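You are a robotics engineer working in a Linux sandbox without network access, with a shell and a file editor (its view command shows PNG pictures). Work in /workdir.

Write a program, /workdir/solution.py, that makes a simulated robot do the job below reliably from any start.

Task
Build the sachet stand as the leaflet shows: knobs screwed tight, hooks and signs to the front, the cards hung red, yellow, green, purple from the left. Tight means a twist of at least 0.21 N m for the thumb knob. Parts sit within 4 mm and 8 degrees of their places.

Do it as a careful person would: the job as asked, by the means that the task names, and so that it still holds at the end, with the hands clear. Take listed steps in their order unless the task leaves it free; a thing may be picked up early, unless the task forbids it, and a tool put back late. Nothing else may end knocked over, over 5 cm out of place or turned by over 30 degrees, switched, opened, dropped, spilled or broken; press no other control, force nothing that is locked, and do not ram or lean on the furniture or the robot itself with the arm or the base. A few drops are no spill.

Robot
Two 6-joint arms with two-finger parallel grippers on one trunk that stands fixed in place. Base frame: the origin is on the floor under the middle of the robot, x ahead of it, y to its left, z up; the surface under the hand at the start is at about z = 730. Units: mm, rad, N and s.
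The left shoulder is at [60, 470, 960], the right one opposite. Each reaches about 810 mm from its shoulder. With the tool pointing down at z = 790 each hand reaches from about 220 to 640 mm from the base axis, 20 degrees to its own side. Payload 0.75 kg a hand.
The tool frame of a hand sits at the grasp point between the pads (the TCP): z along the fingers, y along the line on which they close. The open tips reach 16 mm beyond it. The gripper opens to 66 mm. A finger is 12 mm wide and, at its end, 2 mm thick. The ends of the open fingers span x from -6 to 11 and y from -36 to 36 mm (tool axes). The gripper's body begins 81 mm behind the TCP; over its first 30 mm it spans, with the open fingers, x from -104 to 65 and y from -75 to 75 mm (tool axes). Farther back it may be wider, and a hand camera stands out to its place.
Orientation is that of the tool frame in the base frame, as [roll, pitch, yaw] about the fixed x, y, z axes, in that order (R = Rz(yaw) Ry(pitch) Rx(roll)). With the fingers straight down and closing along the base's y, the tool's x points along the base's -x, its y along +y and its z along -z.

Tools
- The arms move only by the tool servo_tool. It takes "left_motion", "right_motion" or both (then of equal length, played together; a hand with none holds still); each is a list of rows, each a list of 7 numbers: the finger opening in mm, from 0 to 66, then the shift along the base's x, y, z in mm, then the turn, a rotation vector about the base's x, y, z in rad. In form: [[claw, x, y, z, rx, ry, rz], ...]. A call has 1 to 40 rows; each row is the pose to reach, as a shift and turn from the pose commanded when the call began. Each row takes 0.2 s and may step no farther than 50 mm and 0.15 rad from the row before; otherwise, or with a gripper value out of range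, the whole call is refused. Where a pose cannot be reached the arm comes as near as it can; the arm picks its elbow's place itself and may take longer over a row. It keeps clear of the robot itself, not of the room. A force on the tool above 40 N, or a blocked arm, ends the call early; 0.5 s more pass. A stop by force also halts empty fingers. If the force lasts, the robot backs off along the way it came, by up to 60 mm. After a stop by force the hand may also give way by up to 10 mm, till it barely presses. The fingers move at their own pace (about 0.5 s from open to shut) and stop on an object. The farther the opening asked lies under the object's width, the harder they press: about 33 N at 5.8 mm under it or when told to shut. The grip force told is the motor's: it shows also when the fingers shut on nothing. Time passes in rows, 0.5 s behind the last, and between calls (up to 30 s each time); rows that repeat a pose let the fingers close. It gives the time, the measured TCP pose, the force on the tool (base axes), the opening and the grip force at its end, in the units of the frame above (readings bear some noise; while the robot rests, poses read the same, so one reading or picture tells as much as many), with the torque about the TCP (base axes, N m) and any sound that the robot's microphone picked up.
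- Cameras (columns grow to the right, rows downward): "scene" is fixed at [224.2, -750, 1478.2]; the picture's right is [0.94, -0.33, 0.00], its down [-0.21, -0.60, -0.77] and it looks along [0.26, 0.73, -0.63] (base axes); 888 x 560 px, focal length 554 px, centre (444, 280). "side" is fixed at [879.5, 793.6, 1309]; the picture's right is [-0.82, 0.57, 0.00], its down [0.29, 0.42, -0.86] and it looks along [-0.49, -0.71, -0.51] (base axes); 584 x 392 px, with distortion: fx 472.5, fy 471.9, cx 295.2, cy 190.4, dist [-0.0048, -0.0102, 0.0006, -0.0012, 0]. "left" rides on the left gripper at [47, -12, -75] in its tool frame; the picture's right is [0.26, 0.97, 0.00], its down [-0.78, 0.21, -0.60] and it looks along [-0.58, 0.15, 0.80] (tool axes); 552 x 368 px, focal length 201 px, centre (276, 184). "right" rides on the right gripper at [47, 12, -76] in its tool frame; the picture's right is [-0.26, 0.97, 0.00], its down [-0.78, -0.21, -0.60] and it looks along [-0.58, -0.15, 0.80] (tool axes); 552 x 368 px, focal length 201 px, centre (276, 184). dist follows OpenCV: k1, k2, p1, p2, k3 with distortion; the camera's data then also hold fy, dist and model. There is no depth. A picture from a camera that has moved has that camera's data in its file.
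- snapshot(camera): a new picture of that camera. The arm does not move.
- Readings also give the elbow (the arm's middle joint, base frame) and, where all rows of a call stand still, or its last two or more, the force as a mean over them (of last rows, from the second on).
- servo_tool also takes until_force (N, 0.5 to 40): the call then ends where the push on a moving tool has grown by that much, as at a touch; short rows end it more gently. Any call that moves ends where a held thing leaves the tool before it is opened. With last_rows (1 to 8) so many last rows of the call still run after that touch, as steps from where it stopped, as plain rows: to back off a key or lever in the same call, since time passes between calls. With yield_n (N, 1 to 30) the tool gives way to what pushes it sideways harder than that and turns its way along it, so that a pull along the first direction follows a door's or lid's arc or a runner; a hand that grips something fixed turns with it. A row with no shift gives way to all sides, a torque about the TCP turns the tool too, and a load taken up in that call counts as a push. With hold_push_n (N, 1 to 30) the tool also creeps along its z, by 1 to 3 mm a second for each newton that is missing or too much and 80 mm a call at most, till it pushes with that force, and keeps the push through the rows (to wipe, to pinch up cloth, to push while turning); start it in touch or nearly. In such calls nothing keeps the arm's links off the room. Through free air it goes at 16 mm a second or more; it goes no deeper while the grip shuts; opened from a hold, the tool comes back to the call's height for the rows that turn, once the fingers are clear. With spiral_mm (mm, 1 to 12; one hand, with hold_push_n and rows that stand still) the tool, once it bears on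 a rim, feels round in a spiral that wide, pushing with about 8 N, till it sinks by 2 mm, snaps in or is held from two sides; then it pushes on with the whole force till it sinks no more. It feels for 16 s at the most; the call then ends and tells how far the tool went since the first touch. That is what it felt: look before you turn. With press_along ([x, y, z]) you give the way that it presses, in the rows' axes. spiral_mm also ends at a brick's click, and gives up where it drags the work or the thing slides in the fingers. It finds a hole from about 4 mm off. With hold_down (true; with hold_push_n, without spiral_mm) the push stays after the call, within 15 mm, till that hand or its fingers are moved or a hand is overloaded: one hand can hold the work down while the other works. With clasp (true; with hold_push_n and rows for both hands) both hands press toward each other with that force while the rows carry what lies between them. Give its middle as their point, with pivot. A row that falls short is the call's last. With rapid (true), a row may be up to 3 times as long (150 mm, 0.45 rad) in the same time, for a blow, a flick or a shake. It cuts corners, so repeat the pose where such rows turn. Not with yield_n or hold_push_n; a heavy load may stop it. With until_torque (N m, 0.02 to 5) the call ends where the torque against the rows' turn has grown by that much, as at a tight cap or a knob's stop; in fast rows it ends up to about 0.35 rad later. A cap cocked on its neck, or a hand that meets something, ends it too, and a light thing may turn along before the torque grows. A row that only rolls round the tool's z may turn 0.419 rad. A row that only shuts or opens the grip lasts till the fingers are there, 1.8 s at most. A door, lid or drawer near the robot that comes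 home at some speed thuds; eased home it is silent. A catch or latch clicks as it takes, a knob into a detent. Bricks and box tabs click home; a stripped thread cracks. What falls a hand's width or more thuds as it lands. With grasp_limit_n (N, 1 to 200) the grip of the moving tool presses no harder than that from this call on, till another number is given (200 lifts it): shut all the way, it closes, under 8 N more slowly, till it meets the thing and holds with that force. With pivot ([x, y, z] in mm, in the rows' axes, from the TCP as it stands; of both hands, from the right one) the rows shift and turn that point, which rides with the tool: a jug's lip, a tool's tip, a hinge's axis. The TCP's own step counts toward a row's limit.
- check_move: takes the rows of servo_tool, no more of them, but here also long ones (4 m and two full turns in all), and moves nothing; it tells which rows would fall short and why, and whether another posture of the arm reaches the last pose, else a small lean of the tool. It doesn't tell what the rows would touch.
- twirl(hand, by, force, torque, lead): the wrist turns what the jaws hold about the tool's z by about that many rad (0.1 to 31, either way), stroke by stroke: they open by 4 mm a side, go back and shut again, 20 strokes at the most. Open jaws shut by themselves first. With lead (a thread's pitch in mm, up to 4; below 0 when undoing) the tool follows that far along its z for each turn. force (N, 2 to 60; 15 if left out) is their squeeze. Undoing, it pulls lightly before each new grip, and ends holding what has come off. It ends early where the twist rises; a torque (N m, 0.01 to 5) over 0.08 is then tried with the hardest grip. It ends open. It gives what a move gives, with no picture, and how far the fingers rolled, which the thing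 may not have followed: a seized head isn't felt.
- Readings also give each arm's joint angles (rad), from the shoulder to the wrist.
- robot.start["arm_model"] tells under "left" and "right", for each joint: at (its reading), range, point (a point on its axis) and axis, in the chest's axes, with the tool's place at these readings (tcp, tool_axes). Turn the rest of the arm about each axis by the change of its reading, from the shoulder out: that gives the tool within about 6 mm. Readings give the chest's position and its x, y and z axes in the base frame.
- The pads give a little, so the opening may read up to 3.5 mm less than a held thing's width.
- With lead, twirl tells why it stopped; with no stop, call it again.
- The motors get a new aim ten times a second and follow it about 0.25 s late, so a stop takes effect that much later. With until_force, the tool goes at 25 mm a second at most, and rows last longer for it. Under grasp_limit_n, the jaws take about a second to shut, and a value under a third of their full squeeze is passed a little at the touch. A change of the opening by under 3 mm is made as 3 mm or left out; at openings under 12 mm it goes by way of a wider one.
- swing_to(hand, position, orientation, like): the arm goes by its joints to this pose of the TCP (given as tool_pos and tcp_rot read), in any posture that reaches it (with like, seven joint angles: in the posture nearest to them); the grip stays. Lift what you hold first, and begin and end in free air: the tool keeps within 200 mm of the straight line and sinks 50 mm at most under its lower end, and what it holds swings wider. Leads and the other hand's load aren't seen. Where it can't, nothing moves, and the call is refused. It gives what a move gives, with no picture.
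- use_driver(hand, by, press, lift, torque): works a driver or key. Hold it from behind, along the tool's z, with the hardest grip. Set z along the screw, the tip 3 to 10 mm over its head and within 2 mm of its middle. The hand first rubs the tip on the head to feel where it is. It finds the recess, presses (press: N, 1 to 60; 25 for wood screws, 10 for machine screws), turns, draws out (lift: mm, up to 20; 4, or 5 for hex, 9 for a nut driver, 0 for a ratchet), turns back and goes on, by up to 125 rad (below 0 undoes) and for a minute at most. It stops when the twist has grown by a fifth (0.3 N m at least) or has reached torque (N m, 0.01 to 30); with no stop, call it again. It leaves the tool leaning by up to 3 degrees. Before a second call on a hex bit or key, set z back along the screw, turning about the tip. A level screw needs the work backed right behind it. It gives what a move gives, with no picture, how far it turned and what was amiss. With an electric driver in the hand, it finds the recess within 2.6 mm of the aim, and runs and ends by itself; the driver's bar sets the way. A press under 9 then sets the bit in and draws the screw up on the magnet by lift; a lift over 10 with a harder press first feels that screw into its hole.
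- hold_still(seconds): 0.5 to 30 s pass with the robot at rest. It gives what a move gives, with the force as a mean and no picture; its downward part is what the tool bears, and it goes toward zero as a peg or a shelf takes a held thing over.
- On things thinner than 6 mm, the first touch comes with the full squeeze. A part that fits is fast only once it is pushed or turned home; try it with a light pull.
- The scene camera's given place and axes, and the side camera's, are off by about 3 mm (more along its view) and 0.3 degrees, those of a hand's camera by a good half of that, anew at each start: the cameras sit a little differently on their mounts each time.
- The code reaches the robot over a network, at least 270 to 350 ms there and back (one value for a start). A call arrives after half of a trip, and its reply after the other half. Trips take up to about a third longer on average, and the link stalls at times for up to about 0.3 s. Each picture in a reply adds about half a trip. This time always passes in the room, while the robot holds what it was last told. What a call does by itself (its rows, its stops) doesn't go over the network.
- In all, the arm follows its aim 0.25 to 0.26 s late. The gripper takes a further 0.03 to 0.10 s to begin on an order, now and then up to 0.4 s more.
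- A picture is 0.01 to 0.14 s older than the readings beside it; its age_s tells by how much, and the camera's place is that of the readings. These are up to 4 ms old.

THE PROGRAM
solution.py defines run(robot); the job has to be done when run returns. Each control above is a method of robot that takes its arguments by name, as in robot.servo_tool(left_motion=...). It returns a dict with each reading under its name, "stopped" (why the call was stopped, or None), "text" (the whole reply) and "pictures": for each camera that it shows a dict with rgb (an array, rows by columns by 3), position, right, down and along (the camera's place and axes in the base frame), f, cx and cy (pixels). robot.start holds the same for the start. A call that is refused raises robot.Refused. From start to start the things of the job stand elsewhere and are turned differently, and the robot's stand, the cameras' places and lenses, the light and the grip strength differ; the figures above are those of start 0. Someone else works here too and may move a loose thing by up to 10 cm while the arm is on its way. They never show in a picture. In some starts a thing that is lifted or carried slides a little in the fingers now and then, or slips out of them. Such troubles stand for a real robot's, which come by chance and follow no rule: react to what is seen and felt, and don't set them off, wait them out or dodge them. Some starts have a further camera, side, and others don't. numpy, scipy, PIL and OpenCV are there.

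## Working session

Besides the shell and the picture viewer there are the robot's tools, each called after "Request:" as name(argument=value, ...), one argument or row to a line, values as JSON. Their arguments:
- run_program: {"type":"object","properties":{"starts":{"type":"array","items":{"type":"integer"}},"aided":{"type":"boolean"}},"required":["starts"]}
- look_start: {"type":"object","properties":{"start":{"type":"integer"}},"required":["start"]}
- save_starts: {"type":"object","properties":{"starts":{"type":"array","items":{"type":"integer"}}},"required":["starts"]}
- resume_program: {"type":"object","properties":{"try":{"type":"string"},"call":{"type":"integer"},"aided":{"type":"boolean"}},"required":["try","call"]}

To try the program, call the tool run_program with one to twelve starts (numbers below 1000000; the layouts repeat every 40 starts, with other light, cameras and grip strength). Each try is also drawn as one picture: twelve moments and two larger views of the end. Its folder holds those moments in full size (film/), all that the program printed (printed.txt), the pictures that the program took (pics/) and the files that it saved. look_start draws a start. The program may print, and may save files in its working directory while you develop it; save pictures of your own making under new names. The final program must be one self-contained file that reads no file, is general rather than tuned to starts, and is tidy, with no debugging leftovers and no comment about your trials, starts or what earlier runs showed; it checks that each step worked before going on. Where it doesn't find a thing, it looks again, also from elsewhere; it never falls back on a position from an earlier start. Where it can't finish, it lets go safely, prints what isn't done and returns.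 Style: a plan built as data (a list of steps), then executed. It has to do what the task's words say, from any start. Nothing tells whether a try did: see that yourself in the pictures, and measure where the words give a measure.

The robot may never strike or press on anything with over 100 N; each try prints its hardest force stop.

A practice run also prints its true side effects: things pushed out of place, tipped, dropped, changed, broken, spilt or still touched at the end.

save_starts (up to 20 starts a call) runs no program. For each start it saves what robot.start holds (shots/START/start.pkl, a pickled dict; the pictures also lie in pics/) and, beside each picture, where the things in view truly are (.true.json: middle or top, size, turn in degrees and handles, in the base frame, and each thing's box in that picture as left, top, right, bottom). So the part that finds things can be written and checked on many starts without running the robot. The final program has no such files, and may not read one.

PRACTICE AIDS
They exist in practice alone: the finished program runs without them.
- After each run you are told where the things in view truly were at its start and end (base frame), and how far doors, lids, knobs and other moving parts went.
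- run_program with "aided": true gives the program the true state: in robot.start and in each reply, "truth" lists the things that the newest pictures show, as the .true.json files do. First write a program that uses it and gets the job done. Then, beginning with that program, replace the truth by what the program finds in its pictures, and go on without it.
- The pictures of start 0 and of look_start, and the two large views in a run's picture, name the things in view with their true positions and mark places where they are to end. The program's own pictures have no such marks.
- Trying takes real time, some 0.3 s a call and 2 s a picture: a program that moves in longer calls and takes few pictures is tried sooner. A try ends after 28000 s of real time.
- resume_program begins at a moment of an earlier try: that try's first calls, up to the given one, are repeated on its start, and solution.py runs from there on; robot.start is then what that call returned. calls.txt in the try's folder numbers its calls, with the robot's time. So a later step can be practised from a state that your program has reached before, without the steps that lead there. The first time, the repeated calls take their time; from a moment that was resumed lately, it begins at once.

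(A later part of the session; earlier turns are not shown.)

```bash
cd /workdir; cat src/i_find.py | tail -c +29001; cat src/k_foot.py
```

```text
# ---------------------------------------------------------------- bringing the foot within reach

GYRATION, STRIDE, SOCKET_GRIP = 155.0, 25.0, 30.0
LEANS = np.array([[0, 0], [1, 0], [-1, 0], [0, 1], [0, -1]]) * np.sin(rad(30))
HOLDS = [(hand, np.array(socket, float), lean) for hand in HANDS for socket in SOCKETS for lean in LEANS]


def turned(vectors, yaw):
    c, s = np.cos(yaw), np.sin(yaw)
    return np.stack([c * vectors[..., 0] - s * vectors[..., 1], s * vectors[..., 0] + c * vectors[..., 1]], -1)


def dragged(states, sockets, shifts):
    """Where the foot (x, y, yaw) gets to when one of its sockets is pulled over the table like a pin."""
    lever = turned(sockets, states[:, 2])
    swing = (lever[:, 0] * shifts[:, 1] - lever[:, 1] * shifts[:, 0]) / (GYRATION ** 2 + (lever ** 2).sum(1))
    return np.c_[states[:, :2] + lever + shifts - turned(lever, swing), wrap(states[:, 2] + swing)]


def half_depth(states):
    """How far the foot reaches from its middle along the base's x."""
    return 152 * np.abs(np.cos(states[..., 2])) + 62 * np.abs(np.sin(states[..., 2]))


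def room_on_table(states, outlines):
    """The distance from the foot to the nearest of some rectangles, each given by its four corners."""
    own = states[:, None, :2] + turned(rectangle(0, 0, 304, 124)[None], states[:, None, 2])
    room = np.full(len(states), np.inf)
    for outline in outlines:
        sides = np.broadcast_to(unit(np.diff(outline[:3], axis=0)), (len(states), 2, 2))
        axes = np.concatenate([sides, unit(np.diff(own[:, :3], axis=1))], 1).transpose(0, 2, 1)
        a, b = own @ axes, outline @ axes
        room = np.minimum(room, np.maximum(a.min(1) - b.max(1), b.min(1) - a.max(1)).max(1))
    return room


def drag_plan(start, held, toll, graspable, arrived):
    """The cheapest row of (hold, foot state) to a good place; changes of grip and tight spots cost extra."""
    sockets = np.array([socket for _, socket, _ in HOLDS])
    strides = STRIDE * ring(0, 0, 1, 12)
    least = np.full((len(HOLDS), 64, 90, 90), 255, np.uint8)
    reached, regripped, waiting = np.zeros((0, 5), np.float32), np.zeros(least.shape[1:], bool), {}

    def cells_of(nodes):
        return nodes[:, 3].astype(int), *(np.floor(nodes[:, :3] / [15, 15, rad(4)]).astype(int) % least.shape[1:]).T

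    def queue(cost, states, hold, parents):
        nodes = np.c_[states, hold, parents].astype(np.float32)
        nodes = nodes[(least[cells_of(nodes)] > cost) & graspable(states, np.asarray(hold))]
        nodes = nodes[np.unique(np.ravel_multi_index(cells_of(nodes), least.shape), return_index=True)[1]]
        if len(nodes):
            least[cells_of(nodes)] = cost
            waiting.setdefault(cost, []).append(nodes)

    for hold in range(len(HOLDS)):
        queue(0 if hold == held else 8, start[None], [hold], [-1])
    while waiting and (cost := min(waiting)) < 220:
        nodes = np.vstack(waiting.pop(cost))
        nodes = nodes[least[cells_of(nodes)] == cost]
        tolls = toll(nodes[:, :3])
        nodes, tolls = nodes[tolls >= 0], tolls[tolls >= 0]
        (hold, *cells), numbers = cells_of(nodes), len(reached) + np.arange(len(nodes))
        reached = np.vstack([reached, nodes])
        misfit = arrived(nodes[:, :3])
        if len(nodes) and misfit.min() < 1:
            path, number = [], numbers[misfit.argmin()]
            while number >= 0:
                path.insert(0, (int(reached[number, 3]), reached[number, :3].astype(float)))
                number = int(reached[number, 4])
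            return path
        for extra in set(tolls.tolist()):
            each = np.repeat(np.flatnonzero(tolls == extra), len(strides))
            moved = dragged(nodes[each, :3], sockets[hold[each]], np.resize(strides, (len(each), 2)))
            queue(cost + 1 + extra, moved, hold[each], numbers[each])
        fresh = np.flatnonzero(~regripped[tuple(cells)])
        regripped[tuple(cells)] = True
        for other in range(len(HOLDS) if len(fresh) else 0):
            queue(cost + 8 + bool(HOLDS[other][2].any()), nodes[fresh, :3], np.full(len(fresh), other), numbers[fresh])
    return None


class FootWork(Hands):
    station = None

    def foot_state(self):
        T = self.pose("foot")
        return np.array([T[0, 3], T[1, 3], yaw_of(T)])

    def outline(self, name):
        return corners(placed(self.pose(name), SHAPES[name].boxes[:1]))[0, [0, 4, 6, 2], :2]

    def outlines(self):
        """What the foot must not run into on the table."""
        return [self.outline(n) for n in self.things() if n != "foot" and self.estimate.frames[n].parent is None]

    def awkwardness(self, states):
        """How ill a place suits the stand: it should face the robot, near the table's edge, each stud in a hand's reach."""
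        studs = states[:, None, :2] + turned(np.array(SOCKETS, float)[None], states[:, None, 2])
        reach = np.min([norm(studs - shoulder(hand)[:2], axis=2) for hand in HANDS], 0).max(1)
        yaw = wrap(states[:, 2] + np.pi / 2)
        overhang = self.edge + half_depth(states) - states[:, 0]
        cost = (states[:, 0] - self.edge) + 0.4 * np.abs(states[:, 1]) + 2 * np.abs(deg(yaw)) + 4 * np.maximum(reach - 540, 0)
        hooks = np.array([self.pose(n) for n in self.things() if "hook" in n])
        room = (np.abs(studs[:, :, None] - hooks[:, :2, 3]) * [0.7, 1]).max(3) - 45 * np.abs(hooks[:, 2, 0])
        cost += np.maximum(95 - room.min((1, 2)), 0)
        return cost + 4 * np.maximum(np.maximum(overhang, TRUNK_FRONT + 102 - states[:, 0]), 0) + 4 * np.maximum(6 - room_on_table(states, self.outlines()), 0)

    def least_awkwardness(self):
        x, y, yaw = np.meshgrid(self.edge + np.arange(64, 130, 6), np.arange(-300, 200, 5), rad(np.arange(-114, -65, 3)))
        return self.awkwardness(np.c_[x.ravel(), y.ravel(), yaw.ravel()]).min()

    def socket_grips(self, hold):
        _, socket, lean = HOLDS[hold]
        approach = np.r_[lean, -np.sqrt(1 - lean @ lean)]
        return [grip_at(np.r_[socket, SOCKET_GRIP], closing, approach) for closing in (X, -X, Y, -Y) if closing @ approach == 0]

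    def plan_drag(self, enough, barred, held, nudge, overhang):
        """The foot may nudge a tray a little, and hang over the table's edge a little: any farther and it catches there."""
        start, outlines = self.foot_state(), self.outlines()
        least = min(-nudge, room_on_table(start[None], outlines)[0] - 0.5)
        front = min(start[0] - half_depth(start) - 1, self.edge - overhang)
        back = max(start[0] + half_depth(start) + 1, self.fixed[1, 0, 0] - self.fixed[1, 4, 0] - 10)
        tall = np.array([self.pose(n)[:2, 3] for n in self.things() if "card" in n or "post" in n])
        shoulders, free, sockets, leans = map(np.array, zip(*[(shoulder(h), h in self.free_hands(), s, lean) for h, s, lean in HOLDS]))

        def toll(states):
            depth, room = half_depth(states), room_on_table(states, outlines)
            tolls = np.array([14, 5, 1, 0])[np.digitize(room, [-3, 3, 10])] + np.digitize(self.edge + depth - states[:, 0], [10, 20, 30])
            return np.where((states[:, 0] - depth > front) & (states[:, 0] + depth < back) & (room > least), tolls, -1)

        def graspable(states, hold):
            point, lean = states[:, :2] + turned(sockets[hold], states[:, 2]), turned(leans[hold], states[:, 2])
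            clear = free[hold] & (norm((point - 95 * lean)[:, None] - tall, axis=2).min(1, initial=999) > 95)
            clear &= point[:, 0] > TRUNK_FRONT + 62 + 55 * norm(lean, axis=1) + 200 * np.maximum(lean[:, 0], 0)
            for bad, state in barred:
                clear &= (hold != bad) | (norm(states[:, :2] - state[:2], axis=1) + 150 * np.abs(wrap(states[:, 2] - state[2])) > 22)
            return clear & (norm(point - 205 * lean - shoulders[hold, :2], axis=1) < 580)

        return drag_plan(start, held, toll, graspable, lambda states: self.awkwardness(states) / enough)

    def stroke(self, hand, grip, states):
        """Readings that carry a gripped socket through as many of these foot states as the arm can."""
        arm, obstacles, path = self.arms[hand], self.obstacles(hand, ["foot", OTHER[hand]]), []
        for x, y, yaw in states:
            q = arm.solve(flat(x, y, TABLE, yaw) @ grip)
            if joint_room(q) < 0.03 or path and np.abs(q - path[-1]).max() > 0.7 or self.clearance(hand, [q], obstacles, 46)[0] < 9:
                break
            path.append(q)
        return path

    def leave_socket(self, hand):
        self.rest(hand)
        self.fingers(hand, 52)
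        self.back_off(hand, "foot")
        self.estimate.loosen("foot", spread(1, 0, 0, 0.5))
        self.look(hand, self.near("foot", 450))

    def bring_foot(self):
        """Drags the heavy foot by its sockets to the station, a short way at a time."""
        enough, hold, grip, barred, plan = self.least_awkwardness() + 22, None, None, [], None
        for attempt in range(60):
            now = self.foot_state()
            if not plan or len(plan) == 1 or norm(now[:2] - plan[0][1][:2]) + 150 * abs(wrap(now[2] - plan[0][1][2])) > 14:
                plan = (self.plan_drag(enough + attempt, barred, hold, 8, 30)
                        or self.plan_drag(enough + attempt + 40, barred, hold, 18, 45))
            if plan is None:
                raise Trouble("there is no way to bring the foot within reach")
            while len(plan) > 1 and plan[0][0] != plan[1][0]:
                plan.pop(0)
            states = [now] + [state for _, state in takewhile(lambda node: node[0] == plan[0][0], plan[1:])]
            if hold is not None and (len(plan) == 1 or plan[0][0] != hold or not self.holds_on(HOLDS[hold][0], grip, states)):
                self.leave_socket(HOLDS[hold][0])
                hold = None
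            if len(plan) == 1:
                self.station = self.foot_state()
                return
            hand, socket, _ = HOLDS[plan[0][0]]
            if hold is None:
                grip = max(self.socket_grips(plan[0][0]), key=lambda g: self.stroke_merit(hand, g, states))
                feasible = len(self.stroke(hand, grip, states))
                if feasible < min(3, len(states)):
                    barred, plan = barred + [(plan[0][0], states[feasible])], None
                    continue
                self.park(OTHER[hand])
                self.reach_for(hand, "foot", grip, 52)
                if not 27 < self.fingers(hand, 0) < 36:
                    raise Lost("foot", "is not between the fingers")
                hold = plan[0][0]
            count = min(6, len(self.stroke(hand, grip, states)))
            plan = plan[max(count - 1, 0):]
            if count < 2 or self.pull(hand, socket, grip, states[:count]) < 8:
                barred, plan = barred + [(hold, states[1])], None
        raise Trouble("the foot did not get within reach")

    def holds_on(self, hand, grip, states):
        """Tells whether the fingers are still low enough on the socket, and the arm can go on."""
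        height = apply(self.arms[hand].true_pose(), PAD)[2] - TABLE
        return height < SOCKET_GRIP + 13 and len(self.stroke(hand, grip, states)) > 1

    def stroke_merit(self, hand, grip, states):
        path = self.stroke(hand, grip, states)
        return len(path) - 0.1 * max((abs(q[5]) for q in path), default=0)

    def pull(self, hand, socket, grip, states):
        """The foot holds the arm back, so the arm aims a little beyond; a stop by force only ends the stroke early."""
        arm, start = self.arms[hand], apply(self.arms[hand].true_pose(), PAD)
        poses = [flat(x, y, TABLE, yaw) @ grip for x, y, yaw in states]
        poses.append(shifted(poses[-1], 9 * unit(poses[-1][:3, 3] - poses[-2][:3, 3])))
        self.urge(hand, [arm.solve(between(a, b, share)) for a, b in zip(poses, poses[1:]) for share in (0.5, 1)])
        pad = apply(arm.true_pose(), PAD)
        yaw = states[np.argmin([norm(apply(T, PAD) - pad) for T in poses[:-1]])][2]
        self.estimate.put("foot", None, flat(*(pad[:2] - turned(socket, yaw)), TABLE, yaw), spread(0.5, 0.05, 0.1))
        self.estimate.loosen("foot", spread(5, 0, 0, 6), pose((*socket, 0)))
        brushed = [tray for tray in TRAYS if room_on_table(np.array(states), [self.outline(tray)]).min() < 12]
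        for tray in brushed:
            self.estimate.loosen(tray, spread(5, 0, 0, 2))
        if not 27 < arm.gap < 36:
            raise Lost("foot", "slipped out of the fingers")
        self.look(hand, ["foot", *brushed])
        picture = self.snap("scene")
        self.look("scene", ["foot", *brushed], picture)
        self.roll_call(picture)
        return norm(pad - start)
```

```bash
cd /workdir; cat src/l_seat.py
```

```text
# ---------------------------------------------------------------- putting a held part into its seat

@dataclass
class Seat:
    """Where a part belongs on another, and how it finds its way in. Vectors are in the part's axes.

    The part comes down tilted so that its leading corner enters first, a little inside the hole. It is then rubbed
    toward that corner of the hole and from side to side until it drops in.
    """
    on: str
    place: np.ndarray
    depth: float
    corner: tuple = (0, 0, 0)
    tilt: tuple = (0, 0)
    inset: tuple = (0, 0)
    slide: tuple = (0, 0)
    rub: tuple = (3, 3)
    press: float = 4.0
    force: float = 7.0
    aim: float = 0.8
    dip: float = 1.5
    toll: float = 0.0
    play: tuple = (0.5, 1.5, 0.2, 1.5)
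    droop: float = 0.0
    care: tuple = (1, 1, 1)
    skill: str = "insert"

    def frame(self, estimate):
        return estimate.pose(self.on) @ self.place

    def shares(self, other):
        return self.on == other.on and np.allclose(self.place[:3, 3], other.place[:3, 3])

    def approach(self, height, tilted=1.0, inset=1.0):
        """The part's pose against its seated one, with its leading corner at that height above the rim."""
        toward = np.sign(self.corner[:2])
        R = turn(tilted * rad([-self.tilt[1] * toward[1], self.tilt[0] * toward[0], 0]))
        return pose(np.r_[-inset * toward * self.inset, self.depth + height] + self.corner - R @ self.corner, R)


CREEP = np.r_[0.6, 0.1, 0.6, rad([0.15, 1.2, 0.15])]
SLIDE = np.r_[4, 0.2, 4, rad([0.5, 7, 0.5])]
SINKING = np.r_[1.5, 0.2, 4.5, rad([0.5, 2.5, 0.5])]
PIVOTING = np.r_[2, 0.2, 2, rad([0.5, 9, 0.5])]


class Seating(FootWork):
    misses = 0

    def presume(self, name, seat):
        """Takes a part to rest in its seat, with no more doubt than its play there."""
        T = inv(self.pose(seat.on)) @ seat.frame(self.estimate) @ pose(R=Rx(rad(seat.droop)))
        self.estimate.put(name, seat.on, T, np.zeros(6))
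        self.estimate.loosen(name, spread(*seat.play), pose(seat.corner))

    def held_point(self, hand, point):
        arm = self.arms[hand]
        return apply(self.estimate.relative(arm.held, arm.tool), point)

    def offset(self, name, seat, end=1):
        """How far a part's leading corner, or the one at its other end, is from its place, in the part's axes."""
        corner = np.multiply(seat.corner, [end, 1, 1])
        return apply(inv(seat.frame(self.estimate)) @ self.pose(name), corner) - corner

    def swayed(self, hand, q, point, shift):
        """Readings at which the wrist alone has moved a point of the tool sideways."""
        J = jacobian(hand, q, apply(forward(hand, q), point))[[0, 1, 5], 3:] * [[1], [1], [60]]
        return q + np.r_[0, 0, 0, np.linalg.solve(J.T @ J + 400 * np.eye(3), J.T @ np.r_[shift[:2], 0])]

    def feel_in(self, hand, seat, vigour=1.0, rounds=2.5):
        """Lands the part on the rim and rubs it about."""
        arm, frame, point = self.arms[hand], seat.frame(self.estimate), self.held_point(hand, seat.corner)
        axes, start = frame[:3, :2], self.offset(arm.held, seat)[2] - seat.depth
        drop = lambda height: arm.solve(self.tool_for(hand, frame @ seat.approach(height)))
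        path = [arm.q + drop(height) - drop(start) for height in np.linspace(start, min(start - 2, -seat.dip), 4)[1:]]
        landed = path[-1]
        path += [landed] * 2
        for share in np.linspace(0, 1, int(8 * rounds) + 1)[1:]:
            angle = 2 * np.pi * rounds * share
            shift = np.sign(seat.corner[:2]) * seat.slide * share + vigour * np.sqrt(share) * np.multiply(seat.rub, [np.cos(angle), np.sin(angle)])
            path.append(self.swayed(hand, landed, point, axes @ shift))
        path += [self.swayed(hand, landed, point, axes @ (np.sign(seat.corner[:2]) * seat.slide))] * 2
        force = np.r_[0, 0, 0, 0.4, np.linspace(0.8, 1.2, len(path) - 4)] * seat.press
        self.urge(hand, path, np.outer(force, arm.pressing(point, -Z)))

    def push_home(self, hand, seat, way, force, rock=1.5):
        """Brings the part upright over the middle of its seat, then pushes it down by that much, rocking a little."""
        arm = self.arms[hand]
        now, sunk, count = arm.true_pose(), self.sunk(hand, seat), int(way / 3) + 1
        upright = self.tool_for(hand, seat.frame(self.estimate) @ seat.approach(-sunk, 0, 0))
        path = [arm.solve(between(now, upright, share, PAD)) for share in (0.5, 1, 1)]
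        path += [arm.solve(shifted(upright, -Z * way * (i + 1) / count)) for i in range(count)]
        path += [self.swayed(hand, path[-1], PAD, shift) for shift in ring(0, 0, rock, 5)] + path[-1:]
        forces = np.r_[[0.5 * seat.press] * 3, np.linspace(seat.press, force, count), [force] * 6]
        self.urge(hand, path, np.outer(forces, arm.pressing(PAD, -Z)))

    def pads_on(self, name):
        return self.estimate.relative(self.estimate.frames[name].parent, name) @ pose(PAD)

    def call_witness(self, hand, seat):
        """Takes the idle hand's camera to where it tells most about how the held part stands to its seat."""
        arm, idle, estimate = self.arms[hand], self.arms[OTHER[hand]], self.estimate
        name, picture, point = arm.held, self.snap(hand), apply(self.pose(arm.held), seat.corner)
        seated = arm.boxes(arm.solve(self.tool_for(hand, seat.frame(estimate))), 50)
        obstacles, names = {idle.hand: np.concatenate([self.obstacles(idle.hand), seated])}, {name, *self.near(seat.on, 200)}
        outlooks = [self.easiest([o for far in (160, 230, 300) for o in self.outlooks(idle.hand, point, far, way, far / 20)], obstacles)
                    for way in slants((35, 55, 75), 30)]
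        before, posture, options = estimate.save(), (idle.q, idle.load), []
        estimate.loosen(name, SLIDE, self.pads_on(name))
        estimate.P = prior = estimate.forecast(picture, names) + 0.05 * estimate.P
        picture.name = idle.hand
        for outlook in filter(lambda outlook: outlook.hand, outlooks):
            idle.q, estimate.P = idle.solve(outlook.pose), prior
            idle.load = gravity_load(idle.hand, idle.q)
            estimate.P = estimate.forecast(self.masked(picture), names)
            axes, doubt = self.pose(name)[:3, :3] * seat.care, estimate.doubt(name, seat.on, seat.corner)[:3, :3]
            options.append((np.sqrt(np.trace(axes.T @ doubt @ axes)) + 0.012 * outlook.cost, outlook.pose))
        estimate.restore(before)
        (idle.q, idle.load), self.witness = posture, ()
        for _, T in sorted(options, key=cost_of)[:3]:
            with suppress(NoWay):
                self.travel(idle.hand, T)
                self.witness = (idle.hand,)
                return

    def moved_in(self, hand):
        """The move that would put a held part back to where it was in the fingers when they closed."""
        arm = self.arms[hand]
        return inv(self.estimate.relative(arm.held, arm.tool)) @ arm.taken

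    def turned_in(self, hand):
        return norm(rotvec(self.moved_in(hand)[:3, :3])) > rad(18)

    def slides(self, hand, carried, pushed):
        """How a held part may have moved in the fingers: any way, not after all, down when carried, up or round when pushed."""
        pads, down, undone = self.pads_on(self.arms[hand].held), -self.arms[hand].true_pose()[2, :3], self.moved_in(hand)
        plumb = pads @ pose(R=Ry(np.arctan2(down[0], down[2])))
        keen = self.misses > 1
        yield Suspicion(SLIDE, pads, margin=0.05 if keen else 0.1)
        if norm(apply(undone, pads[:3, 3]) - pads[:3, 3]) > 6 or self.turned_in(hand):
            yield Suspicion(2 * CREEP, pads, undone, 0.02 if keen else 0.06)
        if carried:
            yield Suspicion(SINKING, plumb, pose(10 * plumb[:3, 2]), 0.02 if keen else 0.06)
        for height in np.arange(18, pushed + 5, 14):
            yield Suspicion(SINKING, plumb, pose(-height * plumb[:3, 2]), 0.08)
        if pushed or carried and self.misses:
            yield from (Suspicion(PIVOTING, pads, pads @ pose(R=Ry(rad(angle))) @ inv(pads), 0.14) for angle in (-33, 33))

    def watch(self, hand, marks, cameras=(), carried=False, pushed=0.0):
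        """Looks at the surroundings of a held part, then at the part; tells how well the hands' pictures bear it out."""
        name = self.arms[hand].held
        pictures = [self.snap(camera) for camera in (*self.witness, hand, *cameras) if camera in self.grey]
        marks, close = [n for n in marks if n != name], pictures[:len(self.witness) + 1]
        if marks and (carried or pushed):
            self.suspect(close, self.lineage(marks[0])[0], [Suspicion(NUDGE)])
        fits = [self.look(picture.name, marks, picture) for picture in pictures]
        shares = [fit.share for fit in fits if sum(fit.counts.values()) > 150]
        if shares and max(shares) < 0.45:
            raise Lost(marks[0])
        self.estimate.loosen(name, CREEP, self.pads_on(name))
        self.suspect(close, name, list(self.slides(hand, carried, pushed)))
        for picture in pictures:
            self.look(picture.name, [name], picture)
        return self.borne_out(name, close)

    def hover(self, hand, seat, height, marks, error=(0, 0)):
        """Holds the part just above the rim, as well aimed as the joints allow."""
        arm = self.arms[hand]
        for first in (True, False, False):
            self.watch(hand, marks, ("scene", "side") * (first and not self.witness), first)
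            goal = self.tool_for(hand, seat.frame(self.estimate) @ seat.approach(height) @ pose((*error, 0)))
            if norm(difference(arm.true_pose(), goal)[1]) > rad(22):
                raise Trouble(f"the {arm.held} has turned in the fingers")
            point, within = self.held_point(hand, seat.corner), tolerance(seat.aim, 2.5, 0.9)
            if arm.fewest_joints(goal, point, within)[1] < 1.4:
                return
            self.settle(hand, goal, within, point, 3)

    def sunk(self, hand, seat):
        return seat.depth - self.offset(self.arms[hand].held, seat)[2]

    def lift(self, hand, snug, beyond=12.0):
        """Raises the held part; while it is still snug in a seat, in short pulls, so that it does not wedge."""
        arm = self.arms[hand]
        start, last, rock, up = arm.true_pose(), -9.0, 1.0, self.pose(arm.held)[:3, 2]
        up = up if snug and angle_between(up, Z) < 6 else Z
        for _ in range(int(snug / 12) + 8):
            risen = arm.true_pose()[2, 3] - start[2, 3]
            if risen > snug - 4:
                if risen < snug + beyond - 6:
                    clear = self.line(hand, shifted(start, max(snug + 6, risen + 6) * up), 8)
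                    far = arm.solve(within_reach(hand, shifted(start, max(snug + beyond, risen + 12) * up), 600))
                    self.follow(hand, clear + [far] * bool(joint_room(far) > 0))
                return
            rock, last = (1.0 if risen > last + 3 else min(rock + 1.5, 6)), risen
            path = self.line(hand, shifted(start, (risen + (14 if rock == 1 else 8)) * up), 4)
            path += path[-1:] * 4 * (rock > 1)
            path = [self.swayed(hand, q, PAD, shift) for q, shift in zip(path, ring(0, 0, rock, len(path)))] + path[-1:]
            self.urge(hand, path, arm.pressing(PAD, (0.5 + rock) * Z))
        self.rest(hand)
        raise Stuck(f"the {arm.held} is stuck")

    def press_in(self, hand, seat):
        """Pushes a part that has found its seat all the way home; tells whether it got there."""
        slow = 0
        while slow < (3 if self.sunk(hand, seat) > 5 else 1) and self.sunk(hand, seat) > 0.5:
            before = self.sunk(hand, seat)
            way = np.clip(seat.depth - before, 1, 4 if slow else 5 if before < 4 else 8 if before < 20 else 14)
            self.push_home(hand, seat, way, seat.force, 1.5 + 1.5 * slow)
            if self.sunk(hand, seat) > seat.depth - 2.5:
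                return True
            slow = slow + 1 if self.sunk(hand, seat) < before + 2.5 else 0
        return False

    def is_home(self, name, seat):
        """Tells whether a part stands upright at the bottom of its seat, not on its rim and not beside it."""
        offset, tilt = self.offset(name, seat), angle_between(self.pose(name)[:3, 2], seat.frame(self.estimate)[:3, 2])
        highest = max(offset[2], self.offset(name, seat, -1)[2] - 1)
        return -5 < highest < min(4, 0.6 * seat.depth) and norm(offset[:2]) < 6 and tilt < 10

    def drive_home(self, hand, seat, marks):
        """Presses a part in and sees where it has got to. One that is well in, but has slid back in the fingers, is pressed again."""
        for _ in range(3):
            if not self.press_in(hand, seat):
                break
            self.rest(hand)
            if self.watch(hand, marks, pushed=seat.depth) < -0.5 * (1 + self.misses):
                break
            if self.is_home(self.arms[hand].held, seat):
                return True
            if not 8 < self.sunk(hand, seat) < seat.depth - 4:
                break
        return False

    def miss(self, hand, seat):
        """A part that has missed its seat was not where it was taken to be, or the seat was not."""
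        name = self.arms[hand].held
        self.misses += 1
        self.estimate.loosen(name, 2 * CREEP, self.pads_on(name))
        self.estimate.loosen(self.lineage(seat.on)[0], 0.5 * NUDGE)

    def insert(self, hand, seat):
        """Puts the held part into its seat, or lifts it out and tries again, aiming ever wider round the seat."""
        self.travel(hand, self.tool_for(hand, seat.frame(self.estimate) @ seat.approach(20)))
        self.call_witness(hand, seat)
        name, marks = self.arms[hand].held, self.near(seat.on, 200)
        for _ in range(6):
            wide = np.clip(self.misses - 1, 0, 8) ** 0.5
            self.hover(hand, seat, 5, marks, wide * np.array([np.cos(2.4 * self.misses), np.sin(2.4 * self.misses)]))
            self.feel_in(hand, seat, 1 + 0.4 * min(self.misses, 3))
            if self.drive_home(hand, seat, marks):
                return
            self.lift(hand, self.sunk(hand, seat))
            self.miss(hand, seat)
        raise Trouble(f"the {name} does not go in")

    def set_down(self, hand, seat):
        """Lowers the held part onto a flat place until it bears on it."""
        arm = self.arms[hand]
        self.travel(hand, self.tool_for(hand, seat.frame(self.estimate) @ seat.approach(20)))
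        self.watch(hand, self.near(arm.held), ("scene", "side"), True)
        self.urge(hand, self.line(hand, self.tool_for(hand, seat.frame(self.estimate) @ seat.approach(-2)), 4))
        self.rest(hand)

    def sits(self, name, seat):
        """Its depth tells whether a part sits in its seat; pictures are less sure of its place across."""
        return bool(np.all(np.abs([self.offset(name, seat, end) for end in (1, -1)]) < [7, 7, 3.5] + 2 * spread(*seat.play)[:3]))

    def let_go(self, hand, seat):
        """Leaves the held part in its seat, and sees that it sits there."""
        self.fingers(hand, min(self.arms[hand].gap + 17, 66))
        name = self.release(hand, seat.on)
        self.presume(name, seat)
        self.back_off(hand, name)
        pictures = [self.snap(camera) for camera in (hand, *self.witness)]
        for picture in pictures:
            self.look(picture.name, self.near(name, 200)[1:], picture)
        self.verify(pictures, name, [name], spread(4, 5))
        self.witness, self.misses = (), 0
        if not self.sits(name, seat):
            raise Trouble(f"the {name} does not sit in its place")
        self.presume(name, seat)
        for picture in pictures:
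            self.look(picture.name, [name], picture)
```

```bash
cd /workdir; cat src/m_ways.py src/n_bar.py src/o_knobs.py src/p_cards.py
```

```text
# ---------------------------------------------------------------- how each part is held and where it may go

@dataclass
class Grip:
    """The tool's pose on a part. Taking the part may tip it by the skew. A rough grip only serves to move it to a free place."""
    cost: float
    pose: np.ndarray
    width: float
    opening: float
    skew: np.ndarray = field(default_factory=pose)
    rough: bool = False


def grips_about(points, closings, leans, width, opening, toll=0.08, short=0.0):
    """The fingers lean about the line on which they close, above zero with the camera on top, and stop short of a point."""
    return [Grip(toll * abs(lean) + 3 * (lean < 0) + extra, backed(grip_at(point, closing, turn(rad(lean) * closing) @ -Z), short), width, opening)
            for (*point, extra), closing, lean in product(points, closings, leans)]


def variants(grips, toll, **changes):
    return [replace(grip, cost=grip.cost + toll, **changes) for grip in grips]


def bar_grips():
    places = [(0, 0, 12, 0), (0, 0, 15, 4), (0, 0, 18.5, 25), (-30, 0, 13, 10), (30, 0, 13, 10), (-60, 0, 13, 28), (60, 0, 13, 28)]
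    grips = grips_about(places, (Y, -Y), (0, 12, 24, 34, 44, -12, -24, -34), 34, 52)
    far = grips_about([(x, 0, 16, x * x / 100) for x in (-50, -25, 0, 25, 50)], (Y, -Y), (0, 24, 34, 44, -24, -34), 35, 58)
    return grips + [grip for angle in (-13, 13) for grip in variants(far, 14, skew=pose(R=Rx(rad(angle))), rough=True)]


def hook_grips():
    """A hook that lies on its side is pinched beside its wire, or moved by its wire or by the ends of its block and peg."""
    grips = grips_about([(0, 0, 14, 0)], (X, -X), (0, 15, 30, 42, -20), 14, 28)
    grips += grips_about([(0, 0, 10, 20)], (Y, -Y), (0, 25, 42, -25, -44), 14, 28, short=13.5)
    grips += variants(grips_about([(0, 0, 10, 0)], (Y, -Y), (66, 90, -66, -90), 14, 28, 0, 13.5), 14, rough=True)
    ends = [Grip(height + 0.1 * abs(lean), grip_at((height * side, 0, 3), closing, Rz(rad(lean)) @ X * -side), 30, 46, rough=True)
            for side, height, closing, lean in product((1, -1), (6, 9), (Z, -Z), (0, 18, -18, 35, -35))]
    wires = [Grip(3 * short - y / 5, backed(grip_at((0, y, 10), closing, Rz(rad(lean)) @ X * -side), short), 3.5, 20, rough=True)
             for side, y, short, closing, lean in product((1, -1), (-20, -34), (5, 8, 10), (Z, -Z), (0, 22, -22))]
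    return grips + ends + variants(ends, 12, opening=38) + wires


def knob_grips():
    """A knob that is taken by its corners turns between the pads."""
    flats, leans = np.c_[ring(0, 0, 1, 8), np.zeros(8)], (0, 18, 32, 45, 58, -22, -38)
    grips = grips_about([(0, 0, 13.5, 0)], flats, leans, 27.7, 46)
    return grips + variants(grips, 14, skew=pose(R=Rz(np.pi / 8)), opening=42)


Kind = namedtuple("Kind", "grips snug")
AROUND = (X, Y, -X, -Y)
CARD_GRIPS = grips_about([(-13, 0, 145, 0), (13, 0, 145, 0)], (Y, -Y), (0, 20, 32, 44), 1.5, 20)
KINDS = {
    "plate": Kind(grips_about([(0, 0, 42, 0)], (Y, -Y), (0, 15, 30, 45, -20), 4, 24), 14),
    "header": Kind(grips_about([(0, 0, 52, 0)], (Y, -Y), (0, 15, 30, 45, -20), 4, 24), 14),
    "post": Kind(grips_about([(0, 0, 100, 0), (0, 0, 125, 2)], AROUND, (55, 70, 82), 20, 38, 0)
                 + grips_about([(0, 0, 100, 12)], AROUND, (55, 70, 85), 20, 38, 0, short=5), 42),
    "bar": Kind(bar_grips(), 0),
    "knob": Kind(knob_grips(), 0),
    "hook": Kind(hook_grips(), 12),
    "card": Kind(CARD_GRIPS + variants(CARD_GRIPS, 12, skew=pose(R=Rx(rad(3))), opening=34), 30)}


def socket_seats(side):
    return [Seat("foot", flat(*SOCKETS[side], 8, k * np.pi / 2), 42, (10, 10, 0), (2, 2), (1.5, 1.5), (4, 4), (2, 2)) for k in range(4)]


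def hole_seat(on, x, y, z):
    return Seat(on, pose((x, y, z)), 12, (3.5, 3.5, -12), (2, 2), (0.3, 0.3), (0.5, 0.5), (2, 2), dip=4,
                play=(0.4, 1.4, 0.4, 1.5), droop=2.7)


SIGN_SEATS = {"plate": Seat("foot", pose((0, HOLDER_Y, 8)), 10.5, (35, 0, 0), (3, 0), (2.5, 0), (6, 0), (0, 6)),
              "header": Seat("bar", pose((0, SLOT_Y, 4)), 10, (75, 0, 0), (1.5, 0), (2.5, 0), (6, 0), (0, 8))}


def rack_seats(seats, rack, depth):
    """Seats like these in the rack that a part came from, where it can be taken with another grip."""
    return [replace(seat, on=place.parent, place=place.base @ pose(R=seat.place[:3, :3]), depth=depth, toll=40)
            for seat in seats for place in rack]


class Spot(Seat):
    """A free place, where a part lies as it happens to."""

    def approach(self, height, *_):
        return pose(height * self.place[2, :3])


class Ways(Seating):
    def free_places(self, name, attitude=LEVEL, count=150):
        """Seats on the table and on the trays where a part lies clear of everything else."""
        trays, seats = [(inv(self.pose(n)), SHAPES[n].boxes[0]) for n in TRAYS], []
        obstacles = np.concatenate([self.surroundings(name), self.fixed])
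        boxes = boxes_from([np.percentile(corners(SHAPES[name].boxes).reshape(-1, 3) @ attitude.T, (0, 100), axis=0).T])
        bottom = boxes[0, 0, 2] - boxes[0, 4, 2]
        boxes[:, 4] += [10, 10, -1.5]
        for x, y, yaw in self.random.uniform((self.edge + 45, -500, -np.pi), (600, 600, np.pi), (4000, 3)):
            raised = any(np.all(np.abs(apply(back, (x, y, 0)) - box[0])[:2] < box[4, :2] - 30) for back, box in trays)
            T = flat(x, y, TABLE + 8 * raised - bottom, yaw)
            if len(seats) < count and separation(placed(T, boxes), obstacles, 1).min() > 0:
                place = inv(self.pose("left tray")) @ T @ pose(R=attitude)
                seats.append(Spot("left tray", place, 0, toll=8, play=(3, 5, 3, 3), skill="set_down"))
        return seats

    def fitness(self, name, T, free, holds, taking):
        """The strain of each of these (hand, grip) on a part between one pose and another, where it has come free."""
        grips, out = KINDS[kind_of(name)].grips, {}
        obstacles = {hand: self.obstacles(hand, [name, OTHER[hand]]) for hand in HANDS}
        for hand, number in holds:
            grip = grips[number]
            held, cost = grip.skew @ grip.pose if taking else grip.pose, 0.0
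            for share, tool in ((1, T @ held), (0.3, backed(T @ held, STANDOFF + 3)), (0.3, free @ held)):
                cost += share * self.strain(hand, tool, grip.opening, obstacles[hand]) if cost < np.inf else 0
            if cost < np.inf:
                out[hand, number] = cost
        return out

    def way_for(self, name, free, goals, relays, shunned):
        """The cheapest row of (hand, grip, seat) that takes a part to one of its goals, by way of a relay if that is better.

        Where there is no such row, it goes to the relay that offers the most good grips, and is looked at anew from there.
        """
        def at(seat, holds):
            T, holds = seat.frame(self.estimate), [hold for hold in holds if isinstance(seat, Spot) or not grips[hold[1]].rough]
            return self.fitness(name, T, T @ seat.approach(22), holds, False)

        def cheapest(first, second, seat):
            legs = [(first[hold] + strain + grips[hold[1]].cost + seat.toll, [(*hold, seat)]) for hold, strain in second.items() if hold in first]
            return min(legs, key=cost_of, default=(np.inf, []))

        grips = KINDS[kind_of(name)].grips
        every = [(hand, number) for hand in HANDS for number in range(len(grips))]
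        start = {hold: cost + 10 * shunned.count((name, *hold)) for hold, cost in self.fitness(name, self.pose(name), free, every, True).items()}
        ends = [(seat, at(seat, every)) for seat in goals]
        best = min((cheapest(start, end, seat) for seat, end in ends), key=cost_of, default=(np.inf, []))
        legs = sorted((cheapest(start, at(relay, start), relay) for relay in (relays(name) if best[0] > 14 else ())), key=cost_of)
        for cost, leg in legs:
            if cost + 10 < best[0]:
                again = at(leg[0][2], {hold for _, end in ends for hold in end})
                onward = min((cheapest(again, end, seat) for seat, end in ends), key=cost_of)
                best = min(best, (cost + 10 + onward[0], leg + onward[1]), key=cost_of)
        if best[0] == np.inf:
            firm = [hold for hold in every if grips[hold[1]].cost < 9]
            ease = lambda seat: sum(strain < 8 for strain in at(seat, firm).values()) / len(firm)
            best = min(((300 + cost - 300 * ease(leg[0][2]), leg) for cost, leg in legs[:25] if leg), key=cost_of, default=best)
        return best


# ---------------------------------------------------------------- the cross bar

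STUD_LENGTH = STUD_TOP - POST_LENGTH


class Studs(Seat):
    """The bar's seat on the two studs as they stand; the hole that is its leading corner lies right over its stud."""

    def frame(self, estimate):
        foot = estimate.pose("foot")
        tops = sorted((apply(estimate.relative(f"post {i}", "foot"), (0, 0, STUD_TOP)) for i in (1, 2)), key=lambda p: p[0])
        R = Rz(np.arctan2(*(tops[1] - tops[0])[1::-1]))
        return foot @ pose(np.r_[tops[int(self.corner[0] > 0)][:2], self.place[2, 3]] - R @ self.corner, R)


def stud_seat(x, tilt=2.5):
    return Studs("foot", pose((0, SOCKETS[0][1], 8 + POST_LENGTH)), STUD_LENGTH, (x, 0, 0), (tilt, 0), rub=(6, 6), dip=4,
                 play=(2, 0.3, 0.3, 0.6), skill="lay_bar")


class BarWork(Ways):
    def lay_bar(self, hand, seat):
        """Threads the bar on the nearer stud, then on the other, and lowers it. It pivots in the fingers, which the camera sees."""
        ends = sorted((x for x, _ in SOCKETS), key=lambda x: abs(self.pads_on("bar")[0, 3] + 15 - x))
        self.travel(hand, self.tool_for(hand, seat.frame(self.estimate) @ stud_seat(ends[0]).approach(18)))
        for attempt in range(12):
            threaded = [x for x in ends if self.sunk(hand, stud_seat(x)) > 4.5]
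            if len(threaded) == 2:
                self.press_in(hand, stud_seat(ends[0], 0))
                self.watch(hand, ["foot"])
                if min(self.sunk(hand, stud_seat(x)) for x in ends) > STUD_LENGTH - 5:
                    return self.rest(hand)
                continue
            seat = stud_seat(-threaded[0], -3.5) if threaded else stud_seat(ends[0])
            free = [f"post {i}" for i in (1, 2) if all(self.estimate.relative(f"post {i}", "foot")[0, 3] * x < 0 for x in threaded)]
            if attempt:
                self.slide(hand, self.tool_for(hand, seat.frame(self.estimate) @ seat.approach(8)), 4)
            self.hover(hand, seat, 4, ["foot", "plate", *free])
            self.feel_in(hand, seat)
            self.watch(hand, ["foot"], ("scene",))
        raise Trouble("the bar does not go onto the studs")


# ---------------------------------------------------------------- the knobs

PITCH, LEAD_IN, THREAD, FACE = 1.25, 5.0, 6.9, np.pi / 4
BITING, TIGHT = 0.25, 0.45
KNOB_PERCHES = [Seat("bar", flat(x, -2, BAR_THICKNESS, k * np.pi / 2), 0, play=(2, 0.5, 0.3, 8), skill="set_down")
                for x in (-108, -62, 0, 62, 108) for k in range(4)]


def knob_seats(post):
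    return [Seat(post, flat(0, 0, STUD_TOP - LEAD_IN, k * np.pi / 2), LEAD_IN, rub=(3.5, 3.5), press=3, dip=3, force=5,
                 play=(0.5, 1, 1.5, 4)) for k in range(4)]


class KnobWork(BarWork):
    def knob_gap(self, name):
        return self.estimate.relative(name, "bar")[2, 3] - BAR_THICKNESS

    def straddle(self, name):
        """Puts the fingers of the better placed hand round a knob, on its axis and with the wrist wound back."""
        frame = self.estimate.frames[name]
        frame.base = frame.base @ pose(R=Rotation.align_vectors([self.pose(name)[2, :3]], [Z])[0].as_matrix())
        height = 20.0 - self.knob_gap(name)
        options = []
        for hand in HANDS:
            obstacles = self.obstacles(hand, [name, OTHER[hand]])
            for grip in (pose((0, 0, height), Rz(k * FACE) @ DOWN) for k in range(8)):
                q = self.arms[hand].solve(self.pose(name) @ grip)
                options.append((self.strain(hand, self.pose(name) @ grip, 42, obstacles) + 40 * abs(SIDE[hand] * q[5] + 2.42), hand, grip))
        cost, hand, grip = min(options, key=lambda option: option[0])
        if cost == np.inf:
            raise Trouble(f"no hand can turn the {name}")
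        self.park(OTHER[hand])
        self.reach_for(hand, name, grip, 42)
        return hand

    def wind(self, hand, room, free):
        """Turns a gripped knob by one stroke, freely at first and then in short steps. Tells whether it has come to a stop.

        The twist that is read includes the wrist's friction, and a weak grip rides over the knob's corners before it reads much.
        """
        arm, bites = self.arms[hand], 0
        end = SIDE[hand] * arm.q[5] + room
        if free > 0.5:
            self.roll(hand, min(free, room), until_torque=0.2)
        for _ in range(30):
            left = end - SIDE[hand] * arm.q[5]
            if bites > 1 or left < 0.07:
                break
            slipped = self.roll(hand, min(0.14 if bites else 0.26, left))
            bites += sum([arm.twist > BITING, arm.twist > TIGHT, bool(slipped and bites)])
        if arm.twist > 0.15:
            self.roll(hand, -arm.twist / STIFFNESS[5] * 1000)
        return bites > 1

    def stroke_room(self, hand):
        """How far the wrist can still roll clockwise, in whole faces of a knob."""
        return (HIGHEST[5] - 0.12 - SIDE[hand] * self.arms[hand].q[5]) // FACE * FACE

    def unscrew(self, hand, angle):
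        while angle > 0:
            way = min(angle, SIDE[hand] * self.arms[hand].q[5] + HIGHEST[5] - 0.12)
            self.fingers(hand, 0)
            self.roll(hand, -way)
            self.fingers(hand, 42)
            angle -= way
            if angle > 0:
                self.roll(hand, min(6 * FACE, self.stroke_room(hand)))

    def screw(self, name):
        """Screws a knob down until it stops. If it stops above the bar it has caught askew, and is turned back."""
        hand = self.straddle(name)
        arm, turned = self.arms[hand], 0.0
        start, room = arm.q[5], self.stroke_room(hand)
        for _ in range(16):
            if not 24 < self.fingers(hand, 0) < 31:
                raise Trouble(f"the fingers did not close on the {name}")
            stopped = self.wind(hand, room, min(self.knob_gap(name) - 0.55, THREAD - turned / (2 * np.pi) * PITCH) / PITCH * 2 * np.pi)
            stroke = SIDE[hand] * (arm.q[5] - start)
            turned += stroke
            self.fingers(hand, 42)
            if not stopped:
                self.roll(hand, -np.round(stroke / FACE) * FACE)
            self.estimate.loosen(name, spread(0.1, 0.1, 1.2, 10))
            self.look(hand, [name, "bar"])
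            if stopped and self.knob_gap(name) > 3.5:
                self.unscrew(hand, turned + 0.5)
                raise Trouble(f"the {name} has caught askew")
            if stopped:
                return self.back_off(hand, name)
        raise Trouble(f"the {name} does not get tight")


# ---------------------------------------------------------------- the cards

TIP_Y, HANG_Y, HANGING, THREADING = WIRE[2, 1], -36.0, 137.7, 128.0


class Wire(Seat):
    """A card's seat on a hook: it hangs plumb, halfway along the wire."""

    def frame(self, estimate):
        hole = apply(estimate.pose(self.on), self.place[:3, 3])
        return flat(*hole[:2], hole[2] - HANGING, yaw_of(estimate.pose("bar")))

    def approach(self, height, *_):
        return pose((0, TIP_Y - HANG_Y - height - 6, WIRE[2, 2] - WIRE[1, 2] + HANGING - THREADING))


def card_seat(hook, y=HANG_Y):
    place = pose((0, y, np.interp(y, WIRE[::-1, 1], WIRE[::-1, 2])))
    return Wire(hook, place, 0, (0, 0, HANGING), play=(3, 2, 1, 6), care=(1, 0.2, 1), skill="hang")


class CardWork(KnobWork):
    def on_wire(self, hand, hook, y, rise=HANGING - THREADING):
        """The tool's pose with the held card at that place along a hook's wire, raised so that the wire is in mid hole."""
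        return self.tool_for(hand, shifted(card_seat(hook, y).frame(self.estimate), rise * Z))

    def along_wire(self, name, hook):
        return apply(self.estimate.relative(name, hook), (0, 0, THREADING))[1]

    def run_along(self, hand, hook, end):
        """Moves the held card along the wire, to that place."""
        start = self.along_wire(self.arms[hand].held, hook)
        places = np.linspace(start, end, int(abs(end - start) / 4.5) + 2)
        self.follow(hand, [self.arms[hand].solve(self.on_wire(hand, hook, y)) for y in places[int(end > start):]])

    def threaded(self, hand, hook):
        """How far the wire has gone through the held card. A card that misses it bends the arm and tips the stand back."""
        before = self.estimate.save()
        self.estimate.loosen("bar", [0, 0, 0, rad(2.5), 0, 0], pose(-POST_LENGTH * Z))
        for camera in (*(self.witness or ["scene"]), hand):
            self.look(camera, self.company("bar"))
        way = self.along_wire(self.arms[hand].held, hook) - TIP_Y
        self.estimate.restore(before)
        return way

    def hang(self, hand, seat):
        """Runs the card's hole along the wire from its tip, then lowers the card till it all but hangs."""
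        arm, hook, marks = self.arms[hand], seat.on, self.near(seat.on, 200)
        self.travel(hand, self.on_wire(hand, hook, TIP_Y - 28))
        self.call_witness(hand, seat)
        self.watch(hand, marks, () if self.witness else ("scene", "side"), True)
        self.slide(hand, self.on_wire(hand, hook, TIP_Y - 10), 6)
        for _ in range(3):
            self.watch(hand, marks, (), self.misses > 0)
            goal, point = self.on_wire(hand, hook, TIP_Y - 10), self.held_point(hand, (0, 0, THREADING))
            within = tolerance(1.8, 4, 3, axis=self.pose("bar")[:3, 1])
            if arm.fewest_joints(goal, point, within)[1] < 1.3:
                break
            self.settle(hand, goal, within, point, 3)
        self.run_along(hand, hook, TIP_Y + 16)
        if self.threaded(hand, hook) > 7:
            self.run_along(hand, hook, HANG_Y)
            return self.slide(hand, self.on_wire(hand, hook, HANG_Y, 4), 3)
        self.unhang(hand, hook)
        self.miss(hand, seat)
        raise Trouble("the wire has missed the card's hole")

    def unhang(self, hand, hook):
        self.run_along(hand, hook, TIP_Y - 28)
```

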